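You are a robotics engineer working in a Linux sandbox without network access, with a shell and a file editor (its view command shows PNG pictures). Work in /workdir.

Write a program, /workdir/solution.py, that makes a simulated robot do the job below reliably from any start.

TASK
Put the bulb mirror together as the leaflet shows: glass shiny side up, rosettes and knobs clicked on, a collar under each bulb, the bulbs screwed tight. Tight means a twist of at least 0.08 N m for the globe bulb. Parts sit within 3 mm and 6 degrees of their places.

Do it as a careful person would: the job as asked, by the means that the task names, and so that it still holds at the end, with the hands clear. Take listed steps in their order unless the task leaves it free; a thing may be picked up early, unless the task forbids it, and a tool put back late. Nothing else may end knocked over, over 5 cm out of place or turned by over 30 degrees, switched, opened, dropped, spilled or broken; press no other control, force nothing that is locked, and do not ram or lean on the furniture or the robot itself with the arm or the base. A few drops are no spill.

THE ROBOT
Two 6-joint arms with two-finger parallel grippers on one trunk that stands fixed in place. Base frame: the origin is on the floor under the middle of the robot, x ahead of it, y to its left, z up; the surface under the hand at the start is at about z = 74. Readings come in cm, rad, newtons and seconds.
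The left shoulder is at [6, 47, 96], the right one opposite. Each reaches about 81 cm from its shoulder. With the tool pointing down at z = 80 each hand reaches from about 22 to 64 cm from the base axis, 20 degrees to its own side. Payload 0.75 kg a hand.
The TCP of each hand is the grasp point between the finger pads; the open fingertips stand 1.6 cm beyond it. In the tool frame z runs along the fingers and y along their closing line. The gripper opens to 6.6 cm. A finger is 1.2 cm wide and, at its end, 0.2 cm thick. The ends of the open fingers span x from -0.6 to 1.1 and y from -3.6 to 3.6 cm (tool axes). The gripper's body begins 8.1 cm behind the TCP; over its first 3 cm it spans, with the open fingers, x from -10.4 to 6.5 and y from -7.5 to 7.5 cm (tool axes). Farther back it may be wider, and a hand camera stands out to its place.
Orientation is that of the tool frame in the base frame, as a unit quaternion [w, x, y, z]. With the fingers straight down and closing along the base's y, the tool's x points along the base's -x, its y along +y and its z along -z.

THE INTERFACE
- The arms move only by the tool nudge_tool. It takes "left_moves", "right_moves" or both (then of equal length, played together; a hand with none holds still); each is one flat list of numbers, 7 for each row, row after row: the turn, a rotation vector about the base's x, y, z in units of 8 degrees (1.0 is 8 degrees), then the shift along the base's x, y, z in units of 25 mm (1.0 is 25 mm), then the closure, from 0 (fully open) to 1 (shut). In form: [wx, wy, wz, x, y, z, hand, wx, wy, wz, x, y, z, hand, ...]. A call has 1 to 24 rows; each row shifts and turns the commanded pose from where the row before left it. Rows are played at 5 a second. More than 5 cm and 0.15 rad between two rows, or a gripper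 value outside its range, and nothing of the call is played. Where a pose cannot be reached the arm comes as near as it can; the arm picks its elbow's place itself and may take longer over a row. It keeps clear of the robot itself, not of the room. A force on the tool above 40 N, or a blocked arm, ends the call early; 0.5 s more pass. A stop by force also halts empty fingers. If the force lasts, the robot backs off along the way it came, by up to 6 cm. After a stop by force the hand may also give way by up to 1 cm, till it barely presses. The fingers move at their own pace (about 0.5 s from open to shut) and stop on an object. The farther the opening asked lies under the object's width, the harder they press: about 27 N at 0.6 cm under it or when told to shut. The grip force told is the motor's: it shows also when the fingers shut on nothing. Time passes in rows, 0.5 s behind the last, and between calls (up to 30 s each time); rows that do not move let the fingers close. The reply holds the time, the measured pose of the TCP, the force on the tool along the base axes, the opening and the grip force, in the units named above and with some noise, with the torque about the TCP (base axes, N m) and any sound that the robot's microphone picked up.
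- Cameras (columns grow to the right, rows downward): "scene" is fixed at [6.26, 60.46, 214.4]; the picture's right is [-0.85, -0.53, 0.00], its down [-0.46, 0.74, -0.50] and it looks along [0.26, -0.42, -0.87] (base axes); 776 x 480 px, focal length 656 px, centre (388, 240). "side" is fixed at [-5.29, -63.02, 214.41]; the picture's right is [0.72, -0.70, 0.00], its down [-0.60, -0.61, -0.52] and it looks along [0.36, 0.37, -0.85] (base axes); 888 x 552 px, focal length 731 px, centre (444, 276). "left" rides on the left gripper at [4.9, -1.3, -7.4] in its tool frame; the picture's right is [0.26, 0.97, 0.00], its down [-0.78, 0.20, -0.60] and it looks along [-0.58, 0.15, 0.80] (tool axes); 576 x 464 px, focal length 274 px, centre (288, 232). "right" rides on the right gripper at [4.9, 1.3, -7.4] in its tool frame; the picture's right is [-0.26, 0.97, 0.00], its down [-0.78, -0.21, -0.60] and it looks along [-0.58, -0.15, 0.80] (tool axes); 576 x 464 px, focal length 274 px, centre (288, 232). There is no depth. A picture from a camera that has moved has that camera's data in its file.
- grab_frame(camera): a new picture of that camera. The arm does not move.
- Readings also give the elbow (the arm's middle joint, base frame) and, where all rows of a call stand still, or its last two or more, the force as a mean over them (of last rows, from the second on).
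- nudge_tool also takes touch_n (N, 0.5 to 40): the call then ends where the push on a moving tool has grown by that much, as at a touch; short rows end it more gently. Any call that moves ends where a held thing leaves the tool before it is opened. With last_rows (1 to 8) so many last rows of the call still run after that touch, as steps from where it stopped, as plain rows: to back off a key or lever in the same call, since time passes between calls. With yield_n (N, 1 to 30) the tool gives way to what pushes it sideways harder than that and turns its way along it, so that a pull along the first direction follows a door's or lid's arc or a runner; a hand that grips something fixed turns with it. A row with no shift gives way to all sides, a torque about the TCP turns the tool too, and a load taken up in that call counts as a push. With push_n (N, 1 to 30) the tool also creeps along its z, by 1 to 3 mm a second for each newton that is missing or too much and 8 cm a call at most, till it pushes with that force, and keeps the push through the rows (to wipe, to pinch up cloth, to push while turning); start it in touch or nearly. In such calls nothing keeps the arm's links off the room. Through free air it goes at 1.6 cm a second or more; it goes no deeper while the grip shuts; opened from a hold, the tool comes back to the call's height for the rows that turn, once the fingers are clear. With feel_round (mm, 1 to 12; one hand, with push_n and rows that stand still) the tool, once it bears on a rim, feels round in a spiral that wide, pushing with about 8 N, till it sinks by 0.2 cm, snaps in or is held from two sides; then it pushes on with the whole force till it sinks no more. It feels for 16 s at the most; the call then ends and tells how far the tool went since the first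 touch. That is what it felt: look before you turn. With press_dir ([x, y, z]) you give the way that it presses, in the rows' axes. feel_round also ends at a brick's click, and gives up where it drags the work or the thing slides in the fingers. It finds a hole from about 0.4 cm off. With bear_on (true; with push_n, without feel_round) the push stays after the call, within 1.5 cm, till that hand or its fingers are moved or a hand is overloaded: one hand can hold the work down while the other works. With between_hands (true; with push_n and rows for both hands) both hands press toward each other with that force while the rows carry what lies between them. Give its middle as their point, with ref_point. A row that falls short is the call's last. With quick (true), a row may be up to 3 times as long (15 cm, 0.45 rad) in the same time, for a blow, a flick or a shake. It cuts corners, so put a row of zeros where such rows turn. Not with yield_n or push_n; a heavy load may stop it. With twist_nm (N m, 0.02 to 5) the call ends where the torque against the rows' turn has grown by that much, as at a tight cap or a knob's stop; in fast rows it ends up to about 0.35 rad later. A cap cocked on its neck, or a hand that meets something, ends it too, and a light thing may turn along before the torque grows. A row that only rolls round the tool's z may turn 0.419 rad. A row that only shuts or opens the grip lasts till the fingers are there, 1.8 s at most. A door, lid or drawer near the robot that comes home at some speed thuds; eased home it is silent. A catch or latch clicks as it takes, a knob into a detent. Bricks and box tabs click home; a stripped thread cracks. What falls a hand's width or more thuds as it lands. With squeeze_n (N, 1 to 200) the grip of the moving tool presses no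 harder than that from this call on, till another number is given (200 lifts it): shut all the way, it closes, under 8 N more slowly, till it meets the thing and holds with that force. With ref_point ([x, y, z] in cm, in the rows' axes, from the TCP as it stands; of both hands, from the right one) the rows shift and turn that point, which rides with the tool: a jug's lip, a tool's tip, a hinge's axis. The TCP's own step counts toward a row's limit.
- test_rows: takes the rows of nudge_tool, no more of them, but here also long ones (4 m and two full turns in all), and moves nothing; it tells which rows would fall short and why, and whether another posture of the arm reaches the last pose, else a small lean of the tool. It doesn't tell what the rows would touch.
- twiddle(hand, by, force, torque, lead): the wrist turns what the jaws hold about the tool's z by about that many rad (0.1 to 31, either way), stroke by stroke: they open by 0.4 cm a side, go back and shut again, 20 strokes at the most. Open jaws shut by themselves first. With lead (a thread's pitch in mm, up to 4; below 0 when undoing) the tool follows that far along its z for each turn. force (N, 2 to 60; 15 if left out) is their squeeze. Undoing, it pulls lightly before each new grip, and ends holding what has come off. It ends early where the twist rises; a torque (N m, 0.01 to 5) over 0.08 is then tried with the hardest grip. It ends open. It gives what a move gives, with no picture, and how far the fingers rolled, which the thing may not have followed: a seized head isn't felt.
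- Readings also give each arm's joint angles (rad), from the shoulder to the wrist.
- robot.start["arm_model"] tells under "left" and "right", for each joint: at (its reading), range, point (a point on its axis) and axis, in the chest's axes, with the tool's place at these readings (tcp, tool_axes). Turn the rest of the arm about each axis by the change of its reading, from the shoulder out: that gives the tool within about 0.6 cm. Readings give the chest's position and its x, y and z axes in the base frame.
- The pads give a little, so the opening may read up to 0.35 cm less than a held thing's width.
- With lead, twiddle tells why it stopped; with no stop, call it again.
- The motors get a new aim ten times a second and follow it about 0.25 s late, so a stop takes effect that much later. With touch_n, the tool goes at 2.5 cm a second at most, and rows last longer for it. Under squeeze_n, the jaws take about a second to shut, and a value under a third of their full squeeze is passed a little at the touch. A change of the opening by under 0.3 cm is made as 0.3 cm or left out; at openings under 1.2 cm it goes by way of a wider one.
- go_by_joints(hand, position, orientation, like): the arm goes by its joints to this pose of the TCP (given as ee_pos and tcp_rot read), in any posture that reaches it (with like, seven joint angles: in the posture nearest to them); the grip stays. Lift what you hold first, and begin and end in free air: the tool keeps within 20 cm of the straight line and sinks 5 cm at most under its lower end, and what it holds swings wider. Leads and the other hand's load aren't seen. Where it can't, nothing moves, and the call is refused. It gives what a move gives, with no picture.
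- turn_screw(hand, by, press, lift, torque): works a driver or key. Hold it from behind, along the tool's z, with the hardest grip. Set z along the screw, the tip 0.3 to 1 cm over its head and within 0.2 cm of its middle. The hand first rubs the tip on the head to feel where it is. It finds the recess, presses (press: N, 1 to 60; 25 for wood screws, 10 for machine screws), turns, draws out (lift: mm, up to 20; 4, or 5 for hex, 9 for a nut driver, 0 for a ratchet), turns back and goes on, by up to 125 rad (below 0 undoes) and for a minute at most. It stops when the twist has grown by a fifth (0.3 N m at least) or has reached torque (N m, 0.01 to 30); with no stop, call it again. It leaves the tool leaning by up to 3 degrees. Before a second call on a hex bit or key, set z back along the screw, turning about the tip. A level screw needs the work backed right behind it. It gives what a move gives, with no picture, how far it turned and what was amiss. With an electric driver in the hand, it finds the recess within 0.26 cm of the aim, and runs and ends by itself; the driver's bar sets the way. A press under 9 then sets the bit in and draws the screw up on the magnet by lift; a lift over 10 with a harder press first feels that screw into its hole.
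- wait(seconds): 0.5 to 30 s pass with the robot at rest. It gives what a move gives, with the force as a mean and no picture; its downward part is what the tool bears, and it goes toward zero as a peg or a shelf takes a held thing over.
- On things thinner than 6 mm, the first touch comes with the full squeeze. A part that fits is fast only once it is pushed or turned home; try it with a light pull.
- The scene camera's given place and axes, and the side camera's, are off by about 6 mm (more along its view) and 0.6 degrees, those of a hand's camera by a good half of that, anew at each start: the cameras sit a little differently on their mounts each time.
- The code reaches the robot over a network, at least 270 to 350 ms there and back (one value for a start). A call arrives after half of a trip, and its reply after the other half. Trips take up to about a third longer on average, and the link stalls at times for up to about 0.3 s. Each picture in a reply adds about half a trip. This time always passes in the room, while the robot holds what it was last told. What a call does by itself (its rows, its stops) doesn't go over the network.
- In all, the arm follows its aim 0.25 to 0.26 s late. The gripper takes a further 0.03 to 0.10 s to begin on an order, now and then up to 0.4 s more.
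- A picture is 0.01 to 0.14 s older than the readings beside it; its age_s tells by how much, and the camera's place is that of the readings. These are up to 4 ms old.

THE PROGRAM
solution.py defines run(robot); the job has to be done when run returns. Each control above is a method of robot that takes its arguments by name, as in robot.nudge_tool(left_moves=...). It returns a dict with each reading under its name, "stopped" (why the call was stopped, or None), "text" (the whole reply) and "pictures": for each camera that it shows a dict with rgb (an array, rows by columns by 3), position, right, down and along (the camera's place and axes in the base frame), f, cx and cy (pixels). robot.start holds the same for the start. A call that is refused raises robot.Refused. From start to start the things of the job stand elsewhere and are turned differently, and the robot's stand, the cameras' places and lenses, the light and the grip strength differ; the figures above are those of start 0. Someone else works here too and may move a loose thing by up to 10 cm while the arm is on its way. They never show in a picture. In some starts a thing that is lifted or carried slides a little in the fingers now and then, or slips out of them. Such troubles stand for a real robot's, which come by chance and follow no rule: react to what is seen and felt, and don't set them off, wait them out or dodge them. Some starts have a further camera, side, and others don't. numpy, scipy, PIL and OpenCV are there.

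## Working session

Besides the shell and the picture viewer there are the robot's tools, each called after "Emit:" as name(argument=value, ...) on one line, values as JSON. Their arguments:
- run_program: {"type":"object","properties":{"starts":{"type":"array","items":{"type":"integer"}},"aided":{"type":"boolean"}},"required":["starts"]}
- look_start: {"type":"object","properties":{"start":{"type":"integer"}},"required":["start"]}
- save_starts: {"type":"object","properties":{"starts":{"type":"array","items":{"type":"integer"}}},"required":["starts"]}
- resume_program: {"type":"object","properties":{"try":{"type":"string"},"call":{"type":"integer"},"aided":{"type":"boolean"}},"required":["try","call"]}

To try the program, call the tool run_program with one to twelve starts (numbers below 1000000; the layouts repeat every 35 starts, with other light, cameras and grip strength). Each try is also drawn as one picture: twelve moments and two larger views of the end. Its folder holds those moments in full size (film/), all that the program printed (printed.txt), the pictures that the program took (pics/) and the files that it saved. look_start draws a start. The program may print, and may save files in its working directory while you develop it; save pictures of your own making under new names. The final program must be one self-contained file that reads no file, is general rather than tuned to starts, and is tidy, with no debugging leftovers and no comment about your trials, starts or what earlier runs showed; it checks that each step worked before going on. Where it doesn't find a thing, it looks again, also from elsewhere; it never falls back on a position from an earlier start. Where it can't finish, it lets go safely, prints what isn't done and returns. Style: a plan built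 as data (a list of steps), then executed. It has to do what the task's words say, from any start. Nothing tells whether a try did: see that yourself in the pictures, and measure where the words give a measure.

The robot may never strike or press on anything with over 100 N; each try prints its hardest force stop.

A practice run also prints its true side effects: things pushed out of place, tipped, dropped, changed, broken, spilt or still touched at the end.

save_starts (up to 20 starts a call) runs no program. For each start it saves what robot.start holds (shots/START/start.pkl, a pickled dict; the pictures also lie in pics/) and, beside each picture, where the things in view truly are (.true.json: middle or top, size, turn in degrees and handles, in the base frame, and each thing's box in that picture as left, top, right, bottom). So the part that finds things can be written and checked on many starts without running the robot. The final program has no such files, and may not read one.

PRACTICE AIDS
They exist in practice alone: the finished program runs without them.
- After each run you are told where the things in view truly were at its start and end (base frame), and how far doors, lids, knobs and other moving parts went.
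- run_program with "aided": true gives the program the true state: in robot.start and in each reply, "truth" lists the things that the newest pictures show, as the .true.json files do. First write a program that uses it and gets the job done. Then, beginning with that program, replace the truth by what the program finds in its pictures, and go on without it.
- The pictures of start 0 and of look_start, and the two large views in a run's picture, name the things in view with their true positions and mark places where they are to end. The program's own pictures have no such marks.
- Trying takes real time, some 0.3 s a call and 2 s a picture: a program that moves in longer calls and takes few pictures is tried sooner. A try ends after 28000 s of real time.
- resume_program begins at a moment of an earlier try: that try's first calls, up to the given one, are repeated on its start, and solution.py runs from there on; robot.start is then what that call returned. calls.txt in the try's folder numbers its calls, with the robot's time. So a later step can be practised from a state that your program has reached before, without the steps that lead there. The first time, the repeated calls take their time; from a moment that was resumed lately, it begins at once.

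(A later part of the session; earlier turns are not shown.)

```bash
cd /workdir/dev; cat src/i_glass.py; ls /workdir/runs | tail -30; for r in 033 034 036; do for d in /workdir/runs/${r}_*; do echo == $d; cut -c1-200 $d/printed.txt | head -20; done; done
```

```text
# ---------------------------------------------------------------- the glass

GLASS_PITCH, GLASS_OPENING = 45 * DEG, 3.2
FIRST_BITE, USUAL_BITE = 1.6, 1.0
LOWERING_TILTS = np.linspace(GLASS_PITCH, 4 * DEG, 12)


def wedge_opening(bite, swung, tilt):
    """How far the glass keeps the fingers apart when they reach so far over its edge."""
    gap = GLASS_PITCH - tilt
    return (GLASS_THICK + (bite * np.cos(swung) + .5 * abs(np.sin(swung))) * np.sin(gap)) / np.cos(gap)


def edge_grip(hinge, swung, roll, bite, tilt, opening=None):
    """The tool's pose on the near edge of the glass, which is tilted up about its far edge at hinge.

    The fingers point down at GLASS_PITCH, one under the edge and one on top, so that they lever the glass up as they shut.
    """
    edge = rot_y(tilt) @ (-2 * GLASS_HALF, 0, 0)
    middle = edge + rot_y(GLASS_PITCH)[:, 2] * (opening or wedge_opening(bite, swung, tilt)) / 2
    return hinge @ pose_with(TIP - (0, 0, bite), middle, rot_y(GLASS_PITCH) @ tool_axes(swung, np.pi / 2, roll))


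def raising_poses(glass, swung, roll):
    """From above the near edge, under it, and up till the glass hangs free."""
    grip = partial(edge_grip, glass @ Pose((GLASS_HALF, 0, -GLASS_THICK / 2)), swung, roll, FIRST_BITE)
    before, under = (grip(0, GLASS_OPENING).shifted(-glass.R[:, 0] * back) for back in (2.2, .1))
    tilting = [grip(tilt) for tilt in np.linspace(0, GLASS_PITCH, 12)]
    return [before.shifted(UP * 7), before, under, *tilting, tilting[-1].shifted(UP * 5.5)]


def lowering_poses(frame, swung, roll, bite=USUAL_BITE):
    """The far edge comes down short of the far walls and slides up to them while the glass is lowered."""
    def grip(tilt, opening=None):
        short = np.interp(tilt / DEG, (10, 22, 45), (-.05, .35, .45))
        return edge_grip(frame @ Pose((GLASS_U + GLASS_HALF - short, 0, SEAT_Z)), swung, roll, bite, tilt, opening)
    tilting = [grip(tilt) for tilt in LOWERING_TILTS]
    return [tilting[0].shifted(UP * 3.7), *tilting, grip(LOWERING_TILTS[-1], GLASS_OPENING)]


def plan_glass(arm, table):
    """How far the hand is swung and rolled on the glass, and its postures before raising and before lowering it."""
    ground = Ground(table.floor, [solid for part in table.loose for solid in part.solids]
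                    + [table.eyes.frame(solid) for solid in FRAME_SOLIDS])
    best = (np.inf, None)
    for swung, roll in itertools.product(np.arange(-40, 11, 10) * DEG, (np.pi / 2, -np.pi / 2)):
        stages = raising_poses(table.glass, swung, roll), lowering_poses(table.eyes.frame, swung, roll)
        crowded = crowding(stacked(stages[0][1:3]), ground, GLASS_OPENING).max() + 2 * (swung / (30 * DEG)) ** 2
        for paths in itertools.product(*([arm.chain(poses, q) for q in arm.postures(poses[0])] for poses in stages)):
            if all(paths):
                path = np.vstack(paths)
                cost = crowded + abs(np.diff(path, axis=0)).sum() \
                    + 5 * max(0, .3 - abs(path[:, 4]).min()) + 4 * ramp(path[:, 2].min() - ELBOW_CRANK, .6, .1) ** 2
                best = min(best, (cost, (swung, roll, paths[0][0], paths[1][0])), key=lambda entry: entry[0])
    return best[1]


class Assembler(Fitter):
    """Adds the handling of the glass."""

    def recover(self, slot):
        """After a trouble: frees the hands, then looks again for the frame and for what has been lost."""
        put_aside = self.free_hands()
        if self.table.floor is None:
            return
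        self.follow_frame()
        if slot and slot not in self.table.placed and not put_aside:
            self.search(slot.kind)

    def stand_clear(self):
        self.free_hands()
        for arm in self.arms:
            self.park(arm)

    def free_hands(self):
        """A glass that is still held is first lowered onto what is under it."""
        arm = self.left
        if self.table.rack is not None and self.table.glass is None and arm.closure == 1 and .1 < arm.width < 1.5:
            arm.grip(0, 7)
            arm.move(arm.pose.shifted(UP * (WALL_Z + 1.5 - arm.pose(TIP)[2])), speed=3, loaded=True)
        return super().free_hands()

    def locate_glass(self):
        """Sees just where the glass lies, and looks for it on its rack and on the frame if it has gone."""
        table, views = self.table, self.look_round(LEFT_LOOKS[2:4])
        pose, share = fit_glass(views, [table.glass], (.3, .3, .05, .003, .003, .02)) if table.glass else (None, 0)
        table.loose_glass = pose if share > .5 else None
        if table.glass is None:
            self.spot_glass(views + self.look_round(LEFT_LOOKS[:2] + RIM_LOOKS[:3]))
        if table.glass is None:
            views, middle = self.look_round(FRAME_LOOKS), self.eyes.frame(GLASS_HOME.p)[:2]
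            pose, share = fit_glass(views, find_glass(views, middle - 19, middle + 19, WALL_Z + .3), (.4, .4, .4, .03, .03, .03))
            table.loose_glass = pose if share > .5 else None
        if table.glass is None:
            raise Trouble("the glass is not to be seen")

    def lay_glass(self):
        arm, table = self.left, self.table
        self.locate_glass()
        if table.has_glass_on_frame():
            return
        plan = plan_glass(arm, table)
        if plan is None:
            raise Trouble("the glass is out of reach")
        swung, roll, over_rack, over_frame = plan
        arm.grip(GLASS_OPENING, 200)
        self.go(arm, over_rack)
        if abs(arm.joints - over_rack).max() > .3:
            arm.jump(over_rack)
        pose, share = fit_glass([self.look(arm)], [table.glass], (.2, .2, .03, .002, .002, .01))
        if share < .35:
            raise Trouble("the glass is not where it was")
        self.raise_glass(arm, raising_poses(table.glass, swung, roll))
        arm.sweep(over_frame, speed=12)
        self.lower_glass(arm, swung, roll)

    def raise_glass(self, arm, poses):
        arm.move(poses[1], speed=8)
        arm.move(poses[2], speed=3)
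        arm.closure = 1
        arm.move(poses[3], speed=1, squeeze_n=12)
        arm.grip(0, 12)
        arm.move(*poses[4:-1], speed=5, loaded=True)
        arm.grip(0, 200)
        if not .1 < arm.width < .9:
            raise Trouble("the fingers did not catch the glass")
        arm.move(poses[-1], speed=5)
        self.table.loose_glass = None

    def lower_glass(self, arm, swung, roll):
        """Half way down, the opening of the fingers tells how deep the glass sits in them."""
        frame = self.eyes.frame
        above, *poses = lowering_poses(frame, swung, roll)
        arm.move(above, poses[0].shifted(UP * 1.6), speed=4)
        arm.aim(TIP, poses[0](TIP) + UP * 1.2, within=.12)
        arm.move(poses[0], speed=2, loaded=True)
        arm.grip(0, 7)
        arm.move(*poses[1:3], speed=4)
        arm.move(*poses[3:7], speed=4)
        bites = np.array([.3, 2.0])
        bite = np.interp(arm.width + .03, wedge_opening(bites, swung, LOWERING_TILTS[6]), bites)
        above, *poses = lowering_poses(frame, swung, roll, bite)
        arm.move(*poses[7:-1], speed=4, loaded=True)
        arm.closure = 1 - GLASS_OPENING / OPENING
        arm.move(poses[-1], speed=1.5, squeeze_n=200, loaded=True)
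        self.table.loose_glass = frame @ GLASS_HOME
        self.eyes.doubt_frame(.15)
        low = arm.pose.shifted(UP * (PLATE_Z + .2 - arm.pose(finger_points(arm.width))[:, 2].min()))
        arm.move(low, speed=2)
        arm.move(low.shifted(-frame.R[:, 0] * 2.0), speed=2)
        arm.move(arm.pose.shifted(UP * 2.5 + frame.R[:, 0] * .2), arm.pose.shifted(UP * 12 + frame.R[:, 0] * 2), speed=10)
        self.park(arm)

    def seat_glass(self):
        """Looks whether the glass lies down between its walls, and pushes in any edge that does not."""
        for _ in range(5):
            views = self.look_round(FRAME_LOOKS)
            home = self.eyes.frame @ GLASS_HOME
            guesses = [home.shifted((x, y, z)) for x, y, z in ((0, 0, 0), (.4, 0, .2), (-.4, 0, .2), (0, .4, .2), (0, -.4, .2))]
            self.table.loose_glass, share = fit_glass(views, guesses + [self.table.glass], (.4, .4, .25, .02, .02, .03))
            if share < .45:
                self.table.loose_glass = None
                raise Trouble("the glass is not on the frame")
            corners = (home.inverse() @ self.table.glass)(np.array(CORNERS) @ np.eye(2, 3) * GLASS_HALF)
            if corners[:, 2].max() < .2 and abs(corners[:, :2]).max() < GLASS_HALF + .3:
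                self.table.glass_seated = True
                return
            corner, axis = np.unravel_index(abs(corners[:, :2]).argmax(), (4, 2))
            outward = np.eye(3)[axis] * CORNERS[corner][axis]
            beside = np.eye(3)[1 - axis] * corners[corner, 1 - axis] * .45
            self.push_edge(home(outward * GLASS_HALF + beside), home.R @ outward, abs(corners[corner, axis]) - GLASS_HALF)
        raise Trouble("the glass does not settle into its seats")

    def push_edge(self, edge, outward, excess):
        """With the shut fingers, pushes the edge of the glass in to where it belongs."""
        poses = pose_with(TIP, edge * (1, 1, 0) + UP * (PLATE_Z + .7), DOWNWARD)
        points = poses(finger_points(0))
        reach = np.where(points[..., 2] < WALL_Z + .7, (edge - points) @ outward, -np.inf).max(1)
        ends = poses.shifted((reach - .2)[:, None] * outward)
        starts = ends.shifted(outward * (excess + 1.0))
        arm, best = self.easiest(starts, 0, 3 * reach)
        arm.closure = 1
        self.go(arm, arm.solve(starts[best].shifted(UP * 4)))
        arm.move(starts[best], speed=4)
        arm.move(ends[best], speed=1.5, loaded=True)
        arm.aim(TIP, ends[best](TIP), within=.12, tries=1)
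        self.eyes.doubt_frame(.1)
        arm.move(starts[best], starts[best].shifted(UP * 4), speed=5)
        arm.grip(OPENING)
026_start36
026_start38
026_start39
027_start38
027_start43
027_start46
027_start53
027_start57
027_start64
028_start38
029_start38
029_start64
029_start73
029_start99
030_start44
030_start47
030_start48
030_start49
030_start50
030_start53
031_start44
031_start48
031_start49
031_start53
032_start49
032_start53
033_start49
034_start53
035_start49
036_start44
== /workdir/runs/033_start49
0  m[1 1 5] d[0 0 2] [-2 0 0] [1 0 3] [-4 0 0] [1 0 3] [-2 0 0] [1 1 5] lean 27 z 1.4 
1  m[0 0 4] d[-1 0 0] [ 0 0 -1] [ 0 0 -2] [ 0 0 -3] lean 26 z 1.4 
0  m[ 0 -1 6] d[-3 0 0] [0 0 1] [-4 0 0] [-1 1 -1] [ 0 -1 -1] [-1 0 -2] [-1 0 -1] lean 26 z 1.4 
1  m[0 0 8] d[-1 0 -1] [ 1 0 -3] [ 1 0 -6] lean 26 z 1.4 
0  m[0 1 5] d[-1 1 0] [2 0 2] [-2 -1 0] [3 0 1] [-1 0 -1] [2 0 2] [-1 0 0] lean 26 z 1.4 
1  m[2 0 9] d[ 0 0 -2] [ 0 0 -4] lean 26 z 1.4 
0  m[ 0 -1 3] d[-1 -1 0] [2 0 3] [-3 1 0] [0 0 2] [0 1 3] [-2 -2 0] [0 1 1] lean 26 z 1.4 
1  m[ 1 -1 9] d[-1 0 -1] [ 2 0 -1] [ 2 0 -1] [ 0 0 -4] lean 26 z 1.4 
0  m[ 0 -1 4] d[-1 0 0] [-2 -1 0] [ 1 -1 3] [-3 0 0] [-2 0 1] [0 0 3] [-5 0 0] lean 27 z 1.4 
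1  m[2 1 7] d[ 0 1 -2] [ 0 0 -3] lean 27 z 1.4 
0  m[0 0 6] d[-1 -1 0] [ 0 0 -1] [ 0 0 -2] [ 0 0 -1] [ 0 0 -1] [ 2 -1 -1] [ 0 0 -1] lean 27 z 1.4 
1  m[1 0 7] d[ 1 0 -2] [ 0 0 -2] [ 0 0 -4] lean 27 z 1.4 
0  m[ 0 -1 4] d[-1 -2 0] [-1 1 1] [-1 0 -1] [-1 0 -1] [-1 0 -1] [-1 0 -1] [-1 0 -1] lean 27 z 1.4 
1  m[ 2 -1 9] d[ 1 -1 0] [-3 0 0] [-2 1 0] [-2 1 0] [-2 0 0] [-2 0 0] [-2 0 0] lean 27 z 1.4 
0  m[0 1 4] d[ 0 0 -1] [ 0 0 -3] [ 0 0 -6] lean 24 z 1.4 
1  m[ 2 -2 8] d[ 0 0 -1] [ 0 0 -3] [ 1 0 -6] lean 24 z 1.4 
0  m[ 1 -1 8] d[ 1 0 -2] [ 0 0 -5] lean 24 z 1.4 
1  m[ 1 -1 6] d[ 0 -1 0] [-1 1 -1] [2 1 0] [ 1 1 -2] [ 0 0 -4] lean 24 z 1.4 
frame [ 0.01 -0.02 -0.  ]
== /workdir/runs/034_start53
0  m[1 4 3] d[0 4 1] [-1 -1 0] [-1 -1 0] [-1 -1 0] [-1 -1 0] [-1 0 0] [ 0 0 -1] lean -4 z 0.9 
1  m[1 1 6] d[1 1 0] [ 0 -1 -3] [ 0 0 -5] lean -4 z 0.9 
0  m[0 1 6] d[-1 2 1] [ 1 -1 -2] [ 0 0 -5] lean -4 z 0.9 
1  m[0 0 6] d[-2 2 2] [-2 2 1] [-1 1 1] [-1 0 1] [ 1 -1 0] [ 0 0 -2] [ 0 0 -2] lean -4 z 0.9 
0  m[-1 0 5] d[-3 0 1] [2 0 0] [ 0 0 -4] lean -4 z 1.0 
1  m[0 0 5] d[-1 0 0] [0 0 0] [ 1 -1 0] [ 0 0 -3] [ 0 0 -4] lean -4 z 0.9 
0  m[-2 0 3] d[-2 0 1] [2 0 1] [ 0 0 -1] [ 0 0 -1] [ 0 0 -2] [ 0 0 -2] [ 0 0 -4] lean -4 z 0.9 
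1  m[1 0 5] d[-1 0 1] [ 0 0 -1] [ 1 -1 -2] [ 0 -1 -3] [ 0 -1 -4] lean -4 z 0.9 
0  m[-1 -1 4] d[-1 -1 1] [1 0 1] [-1 0 1] [0 0 0] [0 0 0] [1 0 0] [ 0 0 -3] lean -4 z 0.9 
1  m[-1 2 4] d[-2 2 2] [ 0 -1 2] [ 0 -1 -1] [ 0 0 -1] [ 0 0 -3] [ 0 0 -4] lean -4 z 0.9 
0  m[-1 0 2] d[-2 0 2] [2 0 3] [-1 0 0] [1 0 1] [ 0 0 -1] [ 0 0 -1] [0 0 0] lean -4 z 0.9 
1  m[0 0 7] d[-2 0 2] [ 0 -1 -1] [ 0 0 -5] lean -4 z 0.9 
0  m[-1 1 4] d[-1 1 1] [ 0 0 -1] [ 0 0 -2] [ 0 0 -3] [ 0 0 -4] lean -4 z 0.9 
1  m[-3 -2 2] d[-1 -1 1] [-1 0 1] [1 0 1] [0 0 0] [ 0 0 -1] [ 0 0 -1] [ 0 0 -1] lean -4 z 0.9 
0  m[ 2 1 10] d[0 0 0] [ 0 0 -5] lean -4 z 0.9 
1  m[0 0 4] d[-1 -1 1] [ 0 -1 0] [ 0 0 -2] [ 0 0 -2] [ 0 0 -2] [ 0 0 -3] [ 0 0 -3] lean -4 z 0.9 
0  m[2 1 6] d[1 0 0] [ 0 0 -2] [ 0 0 -4] lean -4 z 0.9 
1  m[0 0 3] d[-1 0 1] [ 0 -1 1] [-1 0 0] [0 0 0] [0 0 0] [0 0 0] [ 0 0 -1] lean -4 z 0.9 
frame [ 0.01 -0.02 -0.  ]
== /workdir/runs/036_start44
0  m[-1 0 3] [0 1 4] L[-1 0 -1] L[-1 0 -2] [2 0 1] [2 1 3] [0 2 0] L[1 2 0] L[-1 1 -2] [0 -2 0] L[-1 -1 -2] L[-1 0 -2] [2 -1 3] L[2 -2 -1] L[2 -2 -1] [0 0 1] L[-1 1 -1] L[-2 1 -2] [1 -3 4] L[1 -3 -1] 
1  m[1 -1 7] [-2 -1 -2] L[-3 -1 -2] [-3 -1 -2] [-1 0 -1] L[-1 1 -2] L[-1 1 -2] [0 1 -2] L[1 2 -3] L[1 1 -6] lean 48 z 1.7 
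2  m[1 -1 7] [0 0 -2] [1 0 -3] [1 1 -3] [1 1 -6] lean 45 z 1.6 
1  m[0 2 5] [-1 1 1] L[-1 0 -2] L[-1 0 -3] [0 1 -5] lean 46 z 1.6 
0  m[0 1 3] [-1 0 -3] L[-1 0 -4] lean 47 z 1.5 
1  m[1 0 6] [0 0 -3] L[0 0 -4] lean 45 z 1.6 
2  m[-2 0 3] [-2 0 2] L[-3 2 -2] [-2 1 -1] L[-2 0 -2] L[-2 0 -2] [-2 0 -2] L[-2 0 -2] L[-3 0 -3] [-2 1 -2] L[-1 1 -3] L[-1 1 -3] lean 46 z 1.7 
1  m[0 -1 1] [-1 1 -2] [-1 0 -3] [1 1 -6] lean 41 z 1.6 
0  m[0 1 4] [-1 0 -3] L[-1 0 -6] lean 41 z 1.6 
1  m[-1 -1 4] [-1 -1 5] L[-3 0 -1] [-2 0 1] L[-2 -1 -1] L[-2 0 -2] [-1 1 -3] L[-1 1 -3] L[-1 1 -3] [-1 1 -1] L[-1 0 -4] lean 41 z 1.6 
2  m[0 -2 -1] [1 0 -2] L[2 1 -3] L[1 1 -6] lean 41 z 1.6 
1  m[-1 0 3] [0 0 1] L[-1 0 -2] L[-1 1 -3] [-1 1 -2] L[-1 2 -2] L[-1 1 -4] lean 49 z 1.5 
0  m[1 -1 6] [-2 0 -2] [-1 0 -2] L[-1 0 -7] lean 49 z 1.5 
1  m[1 0 8] [-1 1 -2] [1 1 -2] L[2 1 -2] L[2 1 -3] [0 1 -6] lean 46 z 1.5 
2  m[-2 0 2] [-3 0 -1] L[-3 1 -1] L[-3 1 -2] [-3 1 -1] [-4 1 -1] [-3 1 -1] L[-2 2 -1] L[-1 2 -2] [-8 1 -2] [-3 1 0] L[-3 1 -2] L[-2 1 -3] [-3 0 -3] L[-4 1 -2] L[-6 1 -2] [-5 0 -1] L[-4 -1 -2] L[-4 0 -
Traceback (most recent call last):
```

```bash
cd /workdir/runs; for d in 031_*; do echo == $d; grep -E "^#|   in" $d/detail.txt | grep -A6 -E "set the rosette" | grep -E "   in" | cut -c1-220; done; echo; cut -c1-330 035_start49/printed.txt | head -12
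```

```text
== 031_start44
   in c[ 1.9 -2.  11.2]  c[-0.2 -0.9  9. ]  d[-1.3  0.2  6. ]  F[ 0.7 -0.6  0.3]  it sank and bears again, or is L[ 0.7 -0.5  0.4]  L[ 0.6 -0.5  0.3]  L[ 0.2 -0.4 -0.8]  F 11.9 snap
   in d[-0.7  0.3  5.8]  F[ 1. -0. -2.]  it sank and bears again, or is F 3.2 snap
   in c[ 0.7 -0.6  9.9]  d[ 1.9 -2.4  8.3]  F[ 2.7 -3.1  1.9]  it sank and bears again, or is L[ 2.8 -3.1  1.9]  L[ 2.8 -3.   1.8]  L[ 2.7 -3.   1.7]  L[ 1.9 -2.3  0.2]  F 12.2 
   in c[ 0.9 -2.5 11. ]  d[ 0.1 -1.   6. ]  F[-1.1  0.4 -0.4]  it sank and bears again, or is F -1.5 snap
   in d[-0.9  1.1  2.3]  L[-0.8  1.   2.1]  L[-0.2  0.7  0.8]  F 12.0 snap
   in c[ 0.  -0.1 25.5]  c[ 0.5 -0.1 25.3]  d[-1.   0.5 16.6]  c[-0.1 -0.3  0.2]  F 3.6 
   in d[-1.5 -1.3 17.5]  c[-0.1  0.5  2.1]  L[ 0.2  0.7 -0.2]  F 6.0 
== 031_start48
   in d[0.9 0.9 5.8]  F[ 0.5 -0.7 -0.9]  it sank and bears again, or is F 4.8 snap
   in c[-0.   0.4  9.8]  d[0.7 0.8 6.3]  F[ 1.   0.4 -0.7] : it sank and bears again, or i F 3.4 snap
   in c[ 1.4 -1.4 10.5]  d[ 1.7 -1.9  8.7]  d[ 1.9 -2.   8.6]  F[-0.2  0.1  1. ]  it sank and bears again, or is F 0.7 snap
   in c[ 0.4 -2.3 11.3]  d[ 1.2 -1.8  6.3]  F[ 1.6 -4.5  0.4]  it sank and bears again, or is L[ 1.6 -4.4  0.4]  L[ 1.7 -4.3  0.4]  L[ 1.4 -4.1 -0.5]  L[ 1.4 -3.8 -1.3]  F 16.2 
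   in c[ 1.2 -1.2 25.4]  d[ 1.8 -2.  20.1]  F[ 0.9 -0.4  0.2]  it sank and bears again, or is F 0.2 
   in c[ 4.1 -1.2 26.1]  c[-0.3  2.  25. ]  c[ 2.1 -0.4 25.8]  d[ 2.5 -0.2 21.2]  F[ 0.9 -0.9 -0.8] : it sank and bears again, or i F 2.3 
== 031_start49
   in d[-0.7 -0.1  4. ]  c[-0.1 -0.3  0.9]  L[ 0.1 -0.5  0.7]  L[-0.  -0.2 -0.5]  F 12.5 snap
   in c[ 2.8 -0.1 11.5]  c[-1.5  1.2  7.2]  c[ 1.5 -1.4  7.8]  d[ 3.1 -1.8  7.5]  F[8.3 3.6 1.4] : it sank and bears again, or i F 2.4 
   in d[-0.7 -0.1  7.3]  F[0.7 2.  0.6] : it sank and bears again, or i F 2.2 snap
   in c[ 3.8 -1.1 11. ]  c[ 1.  -1.6  9.9]  d[-0.9  0.4  2.6]  c[-0.8  0.1  2.1]  L[-0.5  0.1  1.3]  F 12.4 snap
   in c[ 1.  -2.8 12.4]  c[ 1.4 -1.7 11.6]  d[-0.7  0.9  1.4]  L[-0.6  0.7  0.8]  L[-0.5  0.8  0.4]  L[-0.6  0.4 -0.5]  F 13.6 snap
   in d[-0.7  1.2 20.1]  F[ 0.3 -0.2 -0.8]  it sank and bears again, or is F 2.3 
   in c[ 1.8  1.7 26.1]  d[ 1.3  0.7 18.1]  c[ 1.   0.8 -0.5]  F 2.2 
== 031_start53
   in c[-0.6  0.2  7.8]  c[0.9 0.8 8.4]  d[3.4 1.  8.9]  d[2.8 1.5 8.8]  F[6.4 3.4 0.2]  it sank and bears again, or is F 4.9 
   in c[ 1.9 -0.4 11.6]  d[1.5 1.6 4.7]  F[1.9 1.8 2.3]  L[1.9 1.7 2.1]  L[ 1.3  1.6 -1.9]  F 8.6 snap
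   in c[ 2.7 -0.7 11.7]  c[0.7 1.6 9.2]  c[ 1.3 -1.6 11.8]  d[ 0.4 -2.4  9.2]  d[-0.5 -2.   5. ]  F[  5.5 -12.  -34.8]  it sank and bears again, or is F -0.7 
   in c[ 2.2  0.3 10.1]  c[ 0.  -1.5  9.9]  d[-2.4 -0.5  1.6]  L[-6.6  2.6 -9.5]  L[ -8.1   3.7 -15. ]  L[ -8.3   3.8 -15.7]  L[ -8.    3.6 -16.1]  F 10.5 
   in c[ 1.6 -0.1 10.9]  d[-0.1 -0.3  2.1]  L[-1.5  0.1 -3.5]  L[ -4.3   3.1 -12.2]  L[ -6.3   3.7 -16.2]  L[ -6.    3.5 -16.4]  F 8.6 
   in c[-0.2 -2.2 11.1]  c[ 3.  -1.9 12.3]  c[-1.2  1.4  6.5]  d[-5.3  2.7 -1. ]  L[-6.7  3.4 -7.5]  L[ -9.5   5.1 -14.1]  L[ -9.3   5.2 -15.5]  L[ -9.5   5.2 -16. ]  F 9.7 
   in c[ 1.  -1.3 10.5]  d[ 1.8 -2.7  9.9]  d[ 2.1 -3.3  9.9]  F[  6.1  -8.8 -12.8]  it sank and bears again, or is F 1.6 
   in c[ 1.9 -1.2 10.5]  d[ 1.4 -2.9  6.5]  F[ 4.2 -6.8 -6.3]  it sank and bears again, or is F 3.0 
   in c[ 4.  -4.7 14.1]  c[ 3.  -3.5 14. ]  c[ 0.9 -0.7 13.9]  d[-0.9  2.1 10.4]  d[-1.   2.3 10.3]  F[ 6.6 -4.5 -5.4]  it sank and bears again, or is F 0.4 
   in d[ 2.2 -2.2 12.5]  d[ 2.6 -2.5 11.9]  F[ 6.9 -5.6  6.2]  F 11.2 
   in c[ 2.  -1.8 14. ]  d[ 2.5 -2.4  6. ]  F[ 3.3 -4.5 -2.3]  it sank and bears again, or is L[ 3.4 -4.4 -2.4]  L[ 3.3 -4.3 -2.3]  L[ 3.4 -4.2 -2.4]  L[ 3.3 -4.  -2.7]  F 14.2 

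0  m[1 0 5] [-3 -2 1] [2 2 2] [1 3 0] [3 -2 2] [0 1 -2] L[-1 1 -2] L[0 1 -1] [0 1 -2] L[-1 0 -2] L[-1 0 -2] [-1 1 -3] L[-1 0 -5] lean 26 z 1.4 
1  m[0 2 3] [1 1 1] [-6 1 -1] [-4 1 -1] [0 1 -2] L[1 1 -3] L[2 0 -5] lean 16 z 1.3 
2  m[0 -1 2] [-9 -1 -7] lean 18 z 1.5 
Traceback (most recent call last):
  File "solution.py", line 2571, in run
    G.update(rb=rb,job=job,vf=open('looks.pkl','wb')); install(); return experiment(job)
                                                                         ~~~~~~~~~~^^^^^
  File "solution.py", line 2599, in experiment
```

```bash
cd /workdir/runs; for d in 030_*; do echo == $d; grep -E "   in|hop" $d/detail.txt | cut -c1-150 | head -14; done
```

```text
== 030_start44
  hop left [37.8 28.9 75.5] m0.97 lean 10 tw 0 open 4.2 -> goal cost 0.7 @134
   in c[ 1.7 -0.   7.8]  F[0.3 0.1 0.3]  it sank and bears again, or is L[0.3 0.2 0.3]  L[0.1 0.3 0.2]  L[-0.1  0.7 -0.9]  F 11.4 snap
  hop left [38.  39.5 75.5] m0.94 lean 45 tw 0 open 4.2 -> goal cost 3.9 @156
   in c[ 2.4  3.1 10.9]  c[-1.6 -1.7 10.7]  c[ 1.3 -4.1  6.9]  F[ 2.3 -1.  -3. ]  it sank and bears again, or is F 3.2 snap
  hop left [32.7 26.9 75.5] m0.96 lean 5 tw 0 open 4.2 -> goal cost 0.5 @176
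   in c[ 0.4 -0.7  1.8]  L[ 0.2 -0.2  0.5]  F 11.1 snap
  hop left [38.1 44.8 75.5] m0.98 lean 15 tw 0 open 4.2 -> goal cost 1.0 @194
   in c[ 0.2 -4.3  8.6]  F[ 1.4 -8.7  2. ]  it sank and bears again, or is L[ 2.  -9.2  1.2]  L[ 1.9 -9.1  1.3]  L[ 2.1 -9.   0.9]  F 9.0 
  hop None @285
  hop None @366
  hop None @447
== 030_start47
  hop left [39.  23.4 75.5] m0.97 lean 35 tw 0 open 4.2 -> goal cost 2.0 @105
   in c[ 0.1 -0.9  0.3]  L[ 1.1 -1.6 -0.1]  L[ 1.4 -1.3 -1. ]  L[ 1.  -1.2 -3.1]  F 14.2 snap
  hop left [44.3 24.5 75.5] m0.91 lean 5 tw 0 open 4.2 -> [39.2  9.9 77.2] cost 4.8 @125
  hop right [39.3  9.9 77.9] m1.00 lean 30 tw 0 open 4.2 -> goal cost 1.3 @139
   in c[0.9 0.3 1.4]  L[1.2 0.3 0.9]  L[ 1.  -0.1 -0.4]  F 12.1 snap
  hop left [43.1 34.8 75.5] m0.96 lean 5 tw 0 open 4.2 -> goal cost 0.3 @158
   in c[-0.2 -0.3  2.1]  L[ 0.  -0.3  1.8]  L[-0.2 -0.1  0.6]  F 15.0 snap
  hop left [43.3 40.1 75.5] m0.99 lean 30 tw 0 open 4.2 -> goal cost 2.0 @177
   in c[ 0.3 -0.2  9.6]  c[ 0.8 -0.9  0.7]  L[ 0.7 -0.7 -0.2]  L[ 0.8 -0.6 -1.8]  F 9.8 snap
  hop right [ 46.1 -39.2  75.9] m0.93 lean 5 tw 0 open 5.4 -> [38.9 -0.  77.2] cost 3.7 @197
  hop left [38.9 -0.  78.3] m1.00 lean 25 tw 0 open 5.4 -> goal cost 0.7 @212
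   in c[-0.3 -0.3 24.3]  c[ 1.9 -2.2 20.2]  F[ 2.9 -1.5  9. ]  it sank and bears again, or is c[ 4.6 -2.5  6.6]  L[ 3.5 -2.3 -4.6]  F 5.0 
  hop right [ 44.9 -25.2  75.9] m0.97 lean 20 tw 0 open 5.4 -> goal cost 0.8 @234
   in c[ 0.2  0.1 25.7]  c[-0.2  0.  10.7]  c[0.4 0.2 0.5]  F 5.1 
== 030_start48
  hop left [35.7 16.5 75.2] t30 a-90 m0.93 lean 30 tw 0 open 4.2 -> goal cost 1.1 @119
   in c[1.1 0.2 9.7]  c[ 1.6 -0.9  5.2]  F[ 0.3 -0.3  1.2]  it sank and bears again, or is L[0.  0.1 1.3]  L[0.1 0.2 1.2]  L[0.2 0.1 1. ]  F 12.3 
  hop left [40.2 21.2 75.5] m0.96 lean 5 tw 0 open 4.2 -> [33.3  6.8 77.2] cost 4.0 @155
  hop right [33.5  6.8 77.9] m1.00 lean 15 tw 0 open 4.2 -> goal cost 0.6 @169
   in c[3.  2.8 7.9]  F[0.1 0.3 0.1] : it sank and bears again, or i F 3.6 snap
  hop left [40.8 30.  75.5] m0.94 lean 5 tw 0 open 4.2 -> goal cost 0.3 @189
   in c[ 2.1 -2.7  6.6]  F[ 0.8 -0.7 -0.8]  it sank and bears again, or is F 2.2 snap
  hop left [40.9 35.3 75.5] m1.00 lean 40 tw 0 open 4.2 -> goal cost 2.7 @208
   in c[ 0.8 -1.8  5.1]  F[ 1.6 -3.1 -0.5]  it sank and bears again, or is L[ 1.5 -2.8 -0.2]  L[ 1.6 -2.9 -0.3]  L[ 1.8 -2.7 -1.6]  F 13.0 snap
  hop right [ 41.1 -37.4  75.9] m0.93 lean 0 tw 0 open 5.4 -> [33.3 -5.7 77.2] cost 3.4 @230
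  hop left [33.3 -5.7 78.3] m1.00 lean 20 tw 0 open 5.4 -> goal cost 0.4 @246
   in c[-0.3  1.4 22.7]  c[ 1.8 -1.3 27.3]  c[ 1.3 -1.9 20.1]  F[ 2.4 -1.7 12.2]  it sank and bears again, or is c[ 4.4 -2.7  8.4]  L[ 4.3 -2.7  8. ] 
  hop right [ 41.7 -28.   75.9] m0.89 lean 10 tw 0 open 5.4 -> goal cost 0.3 @269
   in c[-0.1  0.2 12.7]  c[ 0.7 -0.5 -0.2]  F 3.6 
== 030_start49
  hop left [38.4 23.6 75.5] m0.97 lean 25 tw 0 open 4.2 -> goal cost 1.3 @137
   in c[ 0.5 -0.9  1.1]  L[ 0.6 -0.8  0.7]  L[ 0.4 -0.5 -0.9]  F 13.9 snap
  hop left [40.5 40.9 75.5] m0.95 lean -5 tw 0 open 4.2 -> [35.  10.1 77.2] cost 4.5 @157
  hop right [35.1 10.  77.9] m1.00 lean 25 tw 0 open 4.2 -> goal cost 1.0 @171
   in c[-0.   1.6 11. ]  c[ 0.2 -1.   8.8]  c[4.4 0.8 7.5]  F[8.4 4.5 1.9] : it sank and bears again, or i L[8.6 4.4 2. ]  L[8.7 4.2 1.7]  L[8.5 3.8 1
  hop left [38.2 28.8 75.5] m0.99 lean -5 tw 0 open 4.2 -> [35.  10.1 77.2] cost 4.5 @258
  hop right [35.2 10.  77.9] m1.00 lean 25 tw 0 open 4.2 -> goal cost 1.0 @273
   in c[ 0.3  4.2 14. ]  c[-1.9 -0.1  7.3]  c[1.6 0.6 6.2]  F[ 2.2  1.4 -0.8] : it sank and bears again, or i L[ 2.2  1.2 -0.5]  L[ 2.1  1.1 -0.4]  L[
  hop left [35.4 40.7 75.5] m0.97 lean -5 tw 0 open 4.2 -> goal cost 0.5 @309
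   in c[ 1.9  0.4 13.2]  c[ 1.2 -2.  10.4]  c[-0.7 -0.2  2.6]  c[-0.6 -0.1  1.5]  F 10.1 snap
  hop None @329
  hop None @390
  hop None @449
  hop None @508
== 030_start50
  hop left [37.7 28.8 75.5] m0.97 lean -20 tw 0 open 4.2 -> goal cost 1.3 @103
   in c[ 0.3 -0.5  4. ]  c[ 0.5 -0.7  3.7]  L[ 1.2 -0.2  2.7]  L[ 1.   0.3 -0.2]  F 11.9 snap
  hop left [37.9 34.1 75.5] m0.97 lean -5 tw 0 open 4.2 -> [35.4 14.6 77.2] cost 5.2 @123
  hop right [35.6 14.4 77.9] m1.00 lean 35 tw 0 open 4.2 -> goal cost 1.8 @137
   in c[ 1.5  0.4 12.4]  c[-0.8  0.3  8.8]  c[1.2 0.3 1. ]  L[1.6 0.7 0.2]  L[ 1.9  1.  -0. ]  L[ 1.6  0.7 -2. ]  F 12.3 snap
  hop left [38.8 43.9 75.5] m0.98 lean 5 tw 0 open 4.2 -> goal cost 0.5 @160
   in c[0.3 0.2 2.4]  L[0.3 0.2 2.1]  F 12.9 snap
  hop left [32.3 44.9 75.5] m1.00 lean 20 tw 0 open 4.2 -> goal cost 1.2 @178
   in c[ 0.9 -0.5  3. ]  c[ 0.8 -0.6  1.6]  L[ 1.3 -1.6 -0.1]  L[ 1.3 -1.1 -1.6]  F 12.4 snap
  hop right [ 38.9 -19.   75.9] m0.79 lean 10 tw 0 open 5.4 -> [35.9  4.6 77.2] cost 3.5 @199
  hop left [35.9  4.8 78.3] m1.00 lean 15 tw 0 open 5.4 -> goal cost 0.2 @215
   in c[ 1.6  0.9 25.8]  c[-0.7 -2.5 25.7]  c[-0.5  0.3 12.4]  c[-0.6  0.3 -0.3]  F 3.5 
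  hop right [ 40.6 -27.6  75.9] m0.91 lean 25 tw 0 open 5.4 -> goal cost 1.2 @236
   in c[ 2.   1.  19.1]  F[ 1.3  0.2 -0.2] : it sank and bears again, or i F 1.1 
== 030_start53
  hop left [37.5 54.  75.5] m0.98 lean -5 tw 0 open 4.2 -> goal cost 0.3 @119
   in c[ 0.2 -0.6  2.4]  L[ 0.  -0.3  1.1]  F 9.5 snap
  hop left [37.7 48.7 75.5] m0.94 lean 20 tw 0 open 4.2 -> goal cost 1.4 @137
   in c[-0.8  1.1  7.7]  c[ 3.7 -1.8 14. ]  c[ 3.5 -3.6  8.2]  F[ 7.4 -7.9  1.6]  it sank and bears again, or is L[ 7.4 -7.7  1.4]  L[ 7.3 -7.6  1.5] 
  hop left [37.9 43.3 75.5] m0.98 lean 20 tw 0 open 4.2 -> goal cost 1.4 @195
   in c[ 0.3 -0.1  1.5]  L[ 0.6 -0.1  1. ]  L[ 0.6 -0.4 -0.2]  F 11.2 snap
  hop left [32.2 37.2 75.5] m0.97 lean -5 tw 0 open 4.2 -> goal cost 0.5 @214
   in c[ 0.9 -1.3  1.1]  L[ 0.7 -0.8 -0.2]  F 9.1 snap
  hop None @231
  hop None @265
  hop None @300
  hop None @331
```

```bash
cd /workdir/dev; cat w.py; cut -c1-200 /workdir/runs/032_start49/printed.txt | head -30
```

```text
# helpers for harness runs
from vv import *
import core, sys, os
KINDS={k.name:k for k in (BULB,COLLAR,ROSETTE,WHITE_KNOB,ORANGE_KNOB,STAND)}
def rdir(r):
    if os.path.isdir('/workdir/runs/'+r): return '/workdir/runs/'+r
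    a,b=r.split('_'); return f'/workdir/runs/{int(a):03d}_start{b}'
def stream(p):
    out=[]
    with open(p,'rb') as f:
        while True:
            try: out.append(pickle.load(f))
            except Exception: return out
def raw_looks(r):
    with open(rdir(r)+'/looks.pkl','rb') as f:
        while True:
            try: yield pickle.load(f)
            except Exception: return
def looks(r,keep=None):
    return list(ilooks(r,keep))
def ilooks(r,keep=None):
    for L in raw_looks(r):
        if keep is not None and not (keep(L) if callable(keep) else L['n'] in keep): continue
        p,R=L['pose']; c=L['centre']
        v=View(dict(rgb=cv2.imdecode(L['jpg'],1),f=L['f'],cx=c[0]+.5,cy=c[1]+.5,position=p,right=R[:,0],down=R[:,1],along=R[:,2]))
        S=L['S']; v.tool=Pose(*L['tool']); fr=S['state']; v.frame=Pose((fr[0],fr[1],0),rot_z(fr[2])); v.tag=L['tag']; v.arm=L['arm']; v.registered=L['reg']; v.n=L['n']; v.S=S; v.truth=L['truth']
        A=S['arms'][L['arm']=='right']; v.opening=A[5]; v.load=A[6] and Part(KINDS[A[6][0]],Pose(*A[6][1]))
        v.hide([v.tool(s) for s in finger_solids(v.opening)]); yield v
def log(r): return stream(rdir(r)+'/log.pkl')
def label(v):
    im=v.rgb.copy(); cv2.putText(im,'%d %s %s'%(v.n,v.arm[0],'+' if v.registered else '-'),(5,22),0,.7,(255,0,0),2); return im
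def calls(r,a,b):
    for n,name,k,rep in log(r):
        if a<=n<=b:
            arms=[x for x in ('left','right') if x+'_moves' in k or k.get('hand')==x]
            s=''
            for x in arms:
                s+=' %s n%d %s w%.2f F%s M%s'%(x[0],len(k.get(x+'_moves',[]))//7,np.array(rep[x+'_ee_pos']),rep[x+'_width'],np.round(rep[x+'_ft_force']),np.array(rep[x+'_moment']))
            print(n,name[:5],'%.1f'%rep.get('t',0),s,{a:b for a,b in k.items() if 'moves' not in a and a not in('position','like','orientation','hand')} or '',rep.get('heard',''),rep['stopped'] or '')
def lsheet(r,ns,cols=3,k=.75,name='a'):
    sheet(name,[label(v) for v in ilooks(r,ns)],cols,k)
class Fake:
    def __init__(s,r): s.start=pickle.load(open(rdir(r)+'/start.pkl','rb'))
def track(r,a,b,name='left',pt=TIP):
    V=looks(r); arm=Arm(Fake(r),name); sl=slice(3,24) if name=='left' else slice(24,45)
    for n,c,k,rep in log(r):
        if a<=n<=b and name+'_moves' in k:
            v=[v for v in V if v.n<n][-1]; arm.errors=v.S['state'][sl]; arm.read(rep); P=v.frame.inverse()@arm.pose
            print(n,'n%d'%(len(k[name+'_moves'])//7),P(pt),'z',P.R[:,2],'w%.2f'%arm.width,'q',arm.joints,'F',np.round(rep[name+'_ft_force']),rep.get('heard',''),[(np.array(t['centre'])-v.frame.p,t['yaw'],t['tilt']) for t in rep.get('truth',[]) if 'glass' in t['name']] if 0 else '')
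def overlay(v,part,size=330,half=None):
    pts=outline(v,v.pose,part.solids)[0]
    if len(part.kind.rim): pts=np.vstack([pts,near_rim(v,part)[0]])
    im=crop(v,part.centre,half or part.kind.radius*1.7,[],size,pts=[pts]); cv2.putText(im,'%d %.2f'%(v.n,part.match),(5,22),0,.7,(0,255,0),2); return im
def loads(r,ns=None,name='a',cols=5):
    ims=[]
    for v in looks(r):
        if v.load and (ns is None or v.n in ns):
            v.hidden[:]=False; g=grips_of(v.load.kind)[0]; s=fit_load(v,v.load,g); ims.append(overlay(v,s.seen_from(v.tool)))
    sheet(name,ims,cols)
def pecks(r,a,b,name,slot):
    V=looks(r); arm=Arm(Fake(r),name); sl=slice(3,24) if name=='left' else slice(24,45)
    v=[v for v in V if v.n<=a][-1]; v.hidden[:]=False; load=fit_load(v,v.load,grips_of(v.load.kind)[0]); arm.errors=v.S['state'][sl]
    for n,c,k,rep in log(r):
        if a<=n<=b and name+'_moves' in k:
            arm.read(rep); P=v.frame.inverse()@arm.pose; d=(P(load.pose.p)-(*slot.at,slot.top))*10; az=heading(P.R[:,0]*-1)
            print(n,'n%d'%(len(k[name+'_moves'])//7),np.round(rot_z(az).T@d,1),'tilt %.1f'%(angle_between(P.R@load.axis,UP)/DEG),np.round(rep[name+'_ft_force']),rep.get('heard',''))
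def tensions(r,a,b,name,show=True):
    V=looks(r); arm=Arm(Fake(r),name); v=[v for v in V if v.n<=a][-1]; A=v.S['arms'][name=='right']; cmd=A[0].copy(); q0=A[4]; P=arm.forward(cmd); out=[]
    for n,c,k,rep in log(r):
        if v.n<n<=b and name+'_moves' in k:
            c0=cmd.copy(); rows=np.reshape(k[name+'_moves'],(-1,7))
            for row in rows:
                P=P.moved(np.r_[row[3:6]*2.5,row[:3]*8*DEG])
                for _ in range(3): cmd=cmd+np.linalg.solve(arm.jacobian(cmd),arm.forward(cmd).step_to(P))
            arm.read(rep); out.append((n,len(rows),cmd-c0,arm.joints-q0,cmd-arm.joints-arm.sag(arm.joints),np.array(rep[name+'_ft_force']),arm.joints.copy()))
            if n>=a and show: print(n,'n%d'%len(rows),'dc',np.round((cmd-c0)*1000,1)[:3],'dq',np.round((arm.joints-q0)*1000,1),'T',np.round(out[-1][4]*1000,1))
            q0=arm.joints.copy()
    return out
def truth_err(v,part):
    T=[t for t in (v.truth or []) if part.kind.name in t['name'] and 'frame' not in t['name'] and (part.kind.name!='bulb' or 'globe' in t['name'])]
    c=part.pose((0,0,part.kind.height/2)); t=min(T,key=lambda t:norm(t['centre']-c)); return (c-t['centre'])*10
def moves(r,name='frame',tol=.15):
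    last=None
    for n,c,k,rep in log(r):
        for t in rep.get('truth') or []:
            if name in t['name']:
                cur=np.r_[t['centre'],t['yaw']*.25]
                if last is None or abs(cur-last).max()>tol: print(n,t['centre'],t['yaw'],end=' | '); last=cur
    print()
def job_at(r,step):
    n,S=pickle.load(open(rdir(r)+'/cp%d.pkl'%step,'rb')); job=Assembler(Fake(r)); T=job.table; up=lambda t: None if t is None else Pose(*t)
    job.eyes.state=S['state']; job.eyes.spread=S['spread']; T.floor=S['floor']; T.loose=[Part(KINDS[n],up(p),m) for n,p,m in S['loose']]
    T.placed={ALL_SLOTS[i]:z for i,z in S['placed'].items()}; T.fast={ALL_SLOTS[i] for i in S.get('fast',[])}; T.loose_glass=up(S['glass']); T.rack=up(S['rack']); T.glass_seated=S.get('seated',bool(S['placed']))
    for a,(c,b,cl,ast,q,w,l) in zip(job.arms,S['arms']):
        a.command,a.bias,a.closure,a.astray,a.joints,a.width=c,b,cl,ast,q,w; a.errors=job.eyes.state[job.eyes.slots[a.name]]
    return job
def lean_of(g): return np.arctan2(-g.pose.R[2,0],-g.pose.R[2,2])/DEG
def heightmap(job,name='a',ground=None):
    h=(ground or job.table.ground()).heights; im=cv2.applyColorMap((np.clip((h-74)/10,0,1)**.5*255).astype(np.uint8),cv2.COLORMAP_TURBO)[::-1,::-1,::-1]
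    return np.ascontiguousarray(im)
def restore(job,S):
    T=job.table; up=lambda t: None if t is None else Pose(*t)
    job.eyes.state=S['state'].copy(); job.eyes.spread=S['spread'].astype(float); job.eyes.spread=(job.eyes.spread+job.eyes.spread.T)/2+np.eye(45)*1e-9; T.loose=[Part(KINDS[n],up(p),m) for n,p,m in S['loose']]
    T.placed={ALL_SLOTS[i]:z for i,z in S['placed'].items()}; T.fast={ALL_SLOTS[i] for i in S.get('fast',[])}; T.loose_glass=up(S['glass']); T.rack=up(S['rack']); T.glass_seated=S.get('seated',bool(S['placed']))
    for a,(c,b,cl,ast,q,w,l) in zip(job.arms,S['arms']):
        a.command,a.bias,a.closure,a.astray,a.joints,a.width=c,b,cl,ast,q,w; a.errors=job.eyes.state[job.eyes.slots[a.name]]; a.load=l and Part(KINDS[l[0]],up(l[1]))
def relook(job,L,shift=(0,0,0),doubt=0):
    restore(job,L['S']); arm=job.arms[L['arm']=='right']; E=job.eyes; E.state[:3]+=shift; E.doubt_frame(doubt)
    P=arm.forward(arm.joints)@E.mounts[arm.name]; c=L['centre']
    E.grab=lambda name: View(dict(rgb=cv2.imdecode(L['jpg'],1),f=L['f'],cx=c[0]+.5,cy=c[1]+.5,position=P.p,right=P.R[:,0],down=P.R[:,1],along=P.R[:,2]))
    v=job.look(arm); v.n=L['n']; v.arm=L['arm']; v.frame=E.frame; return v,arm
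def short(k): return k.replace('the ','').replace(' at ','').replace('screw tight','T').replace('set ','').replace('.0','').replace(' 14.8)','L').replace(' -14.8)','R').replace(' 10.1)','L').replace(' -10.1)','R')[:16]
def marks_image(job,v,arm):
    im=v.rgb.copy(); M=job.table.landmarks(v,[arm.load.seen_from(v.tool)] if arm.load else [])
    for m,col in zip(M,((255,0,0),(0,255,0))):
        for p in m.outline(job.eyes.frame.inverse()@v.pose)[1]: cv2.circle(im,tuple((p*8).round().astype(int)),8,col,-1,cv2.LINE_AA,3)
    cv2.putText(im,'%d %s %s'%(v.n,v.arm[0],'+' if v.registered else '-'),(5,22),0,.7,(255,0,0),2); return im
```

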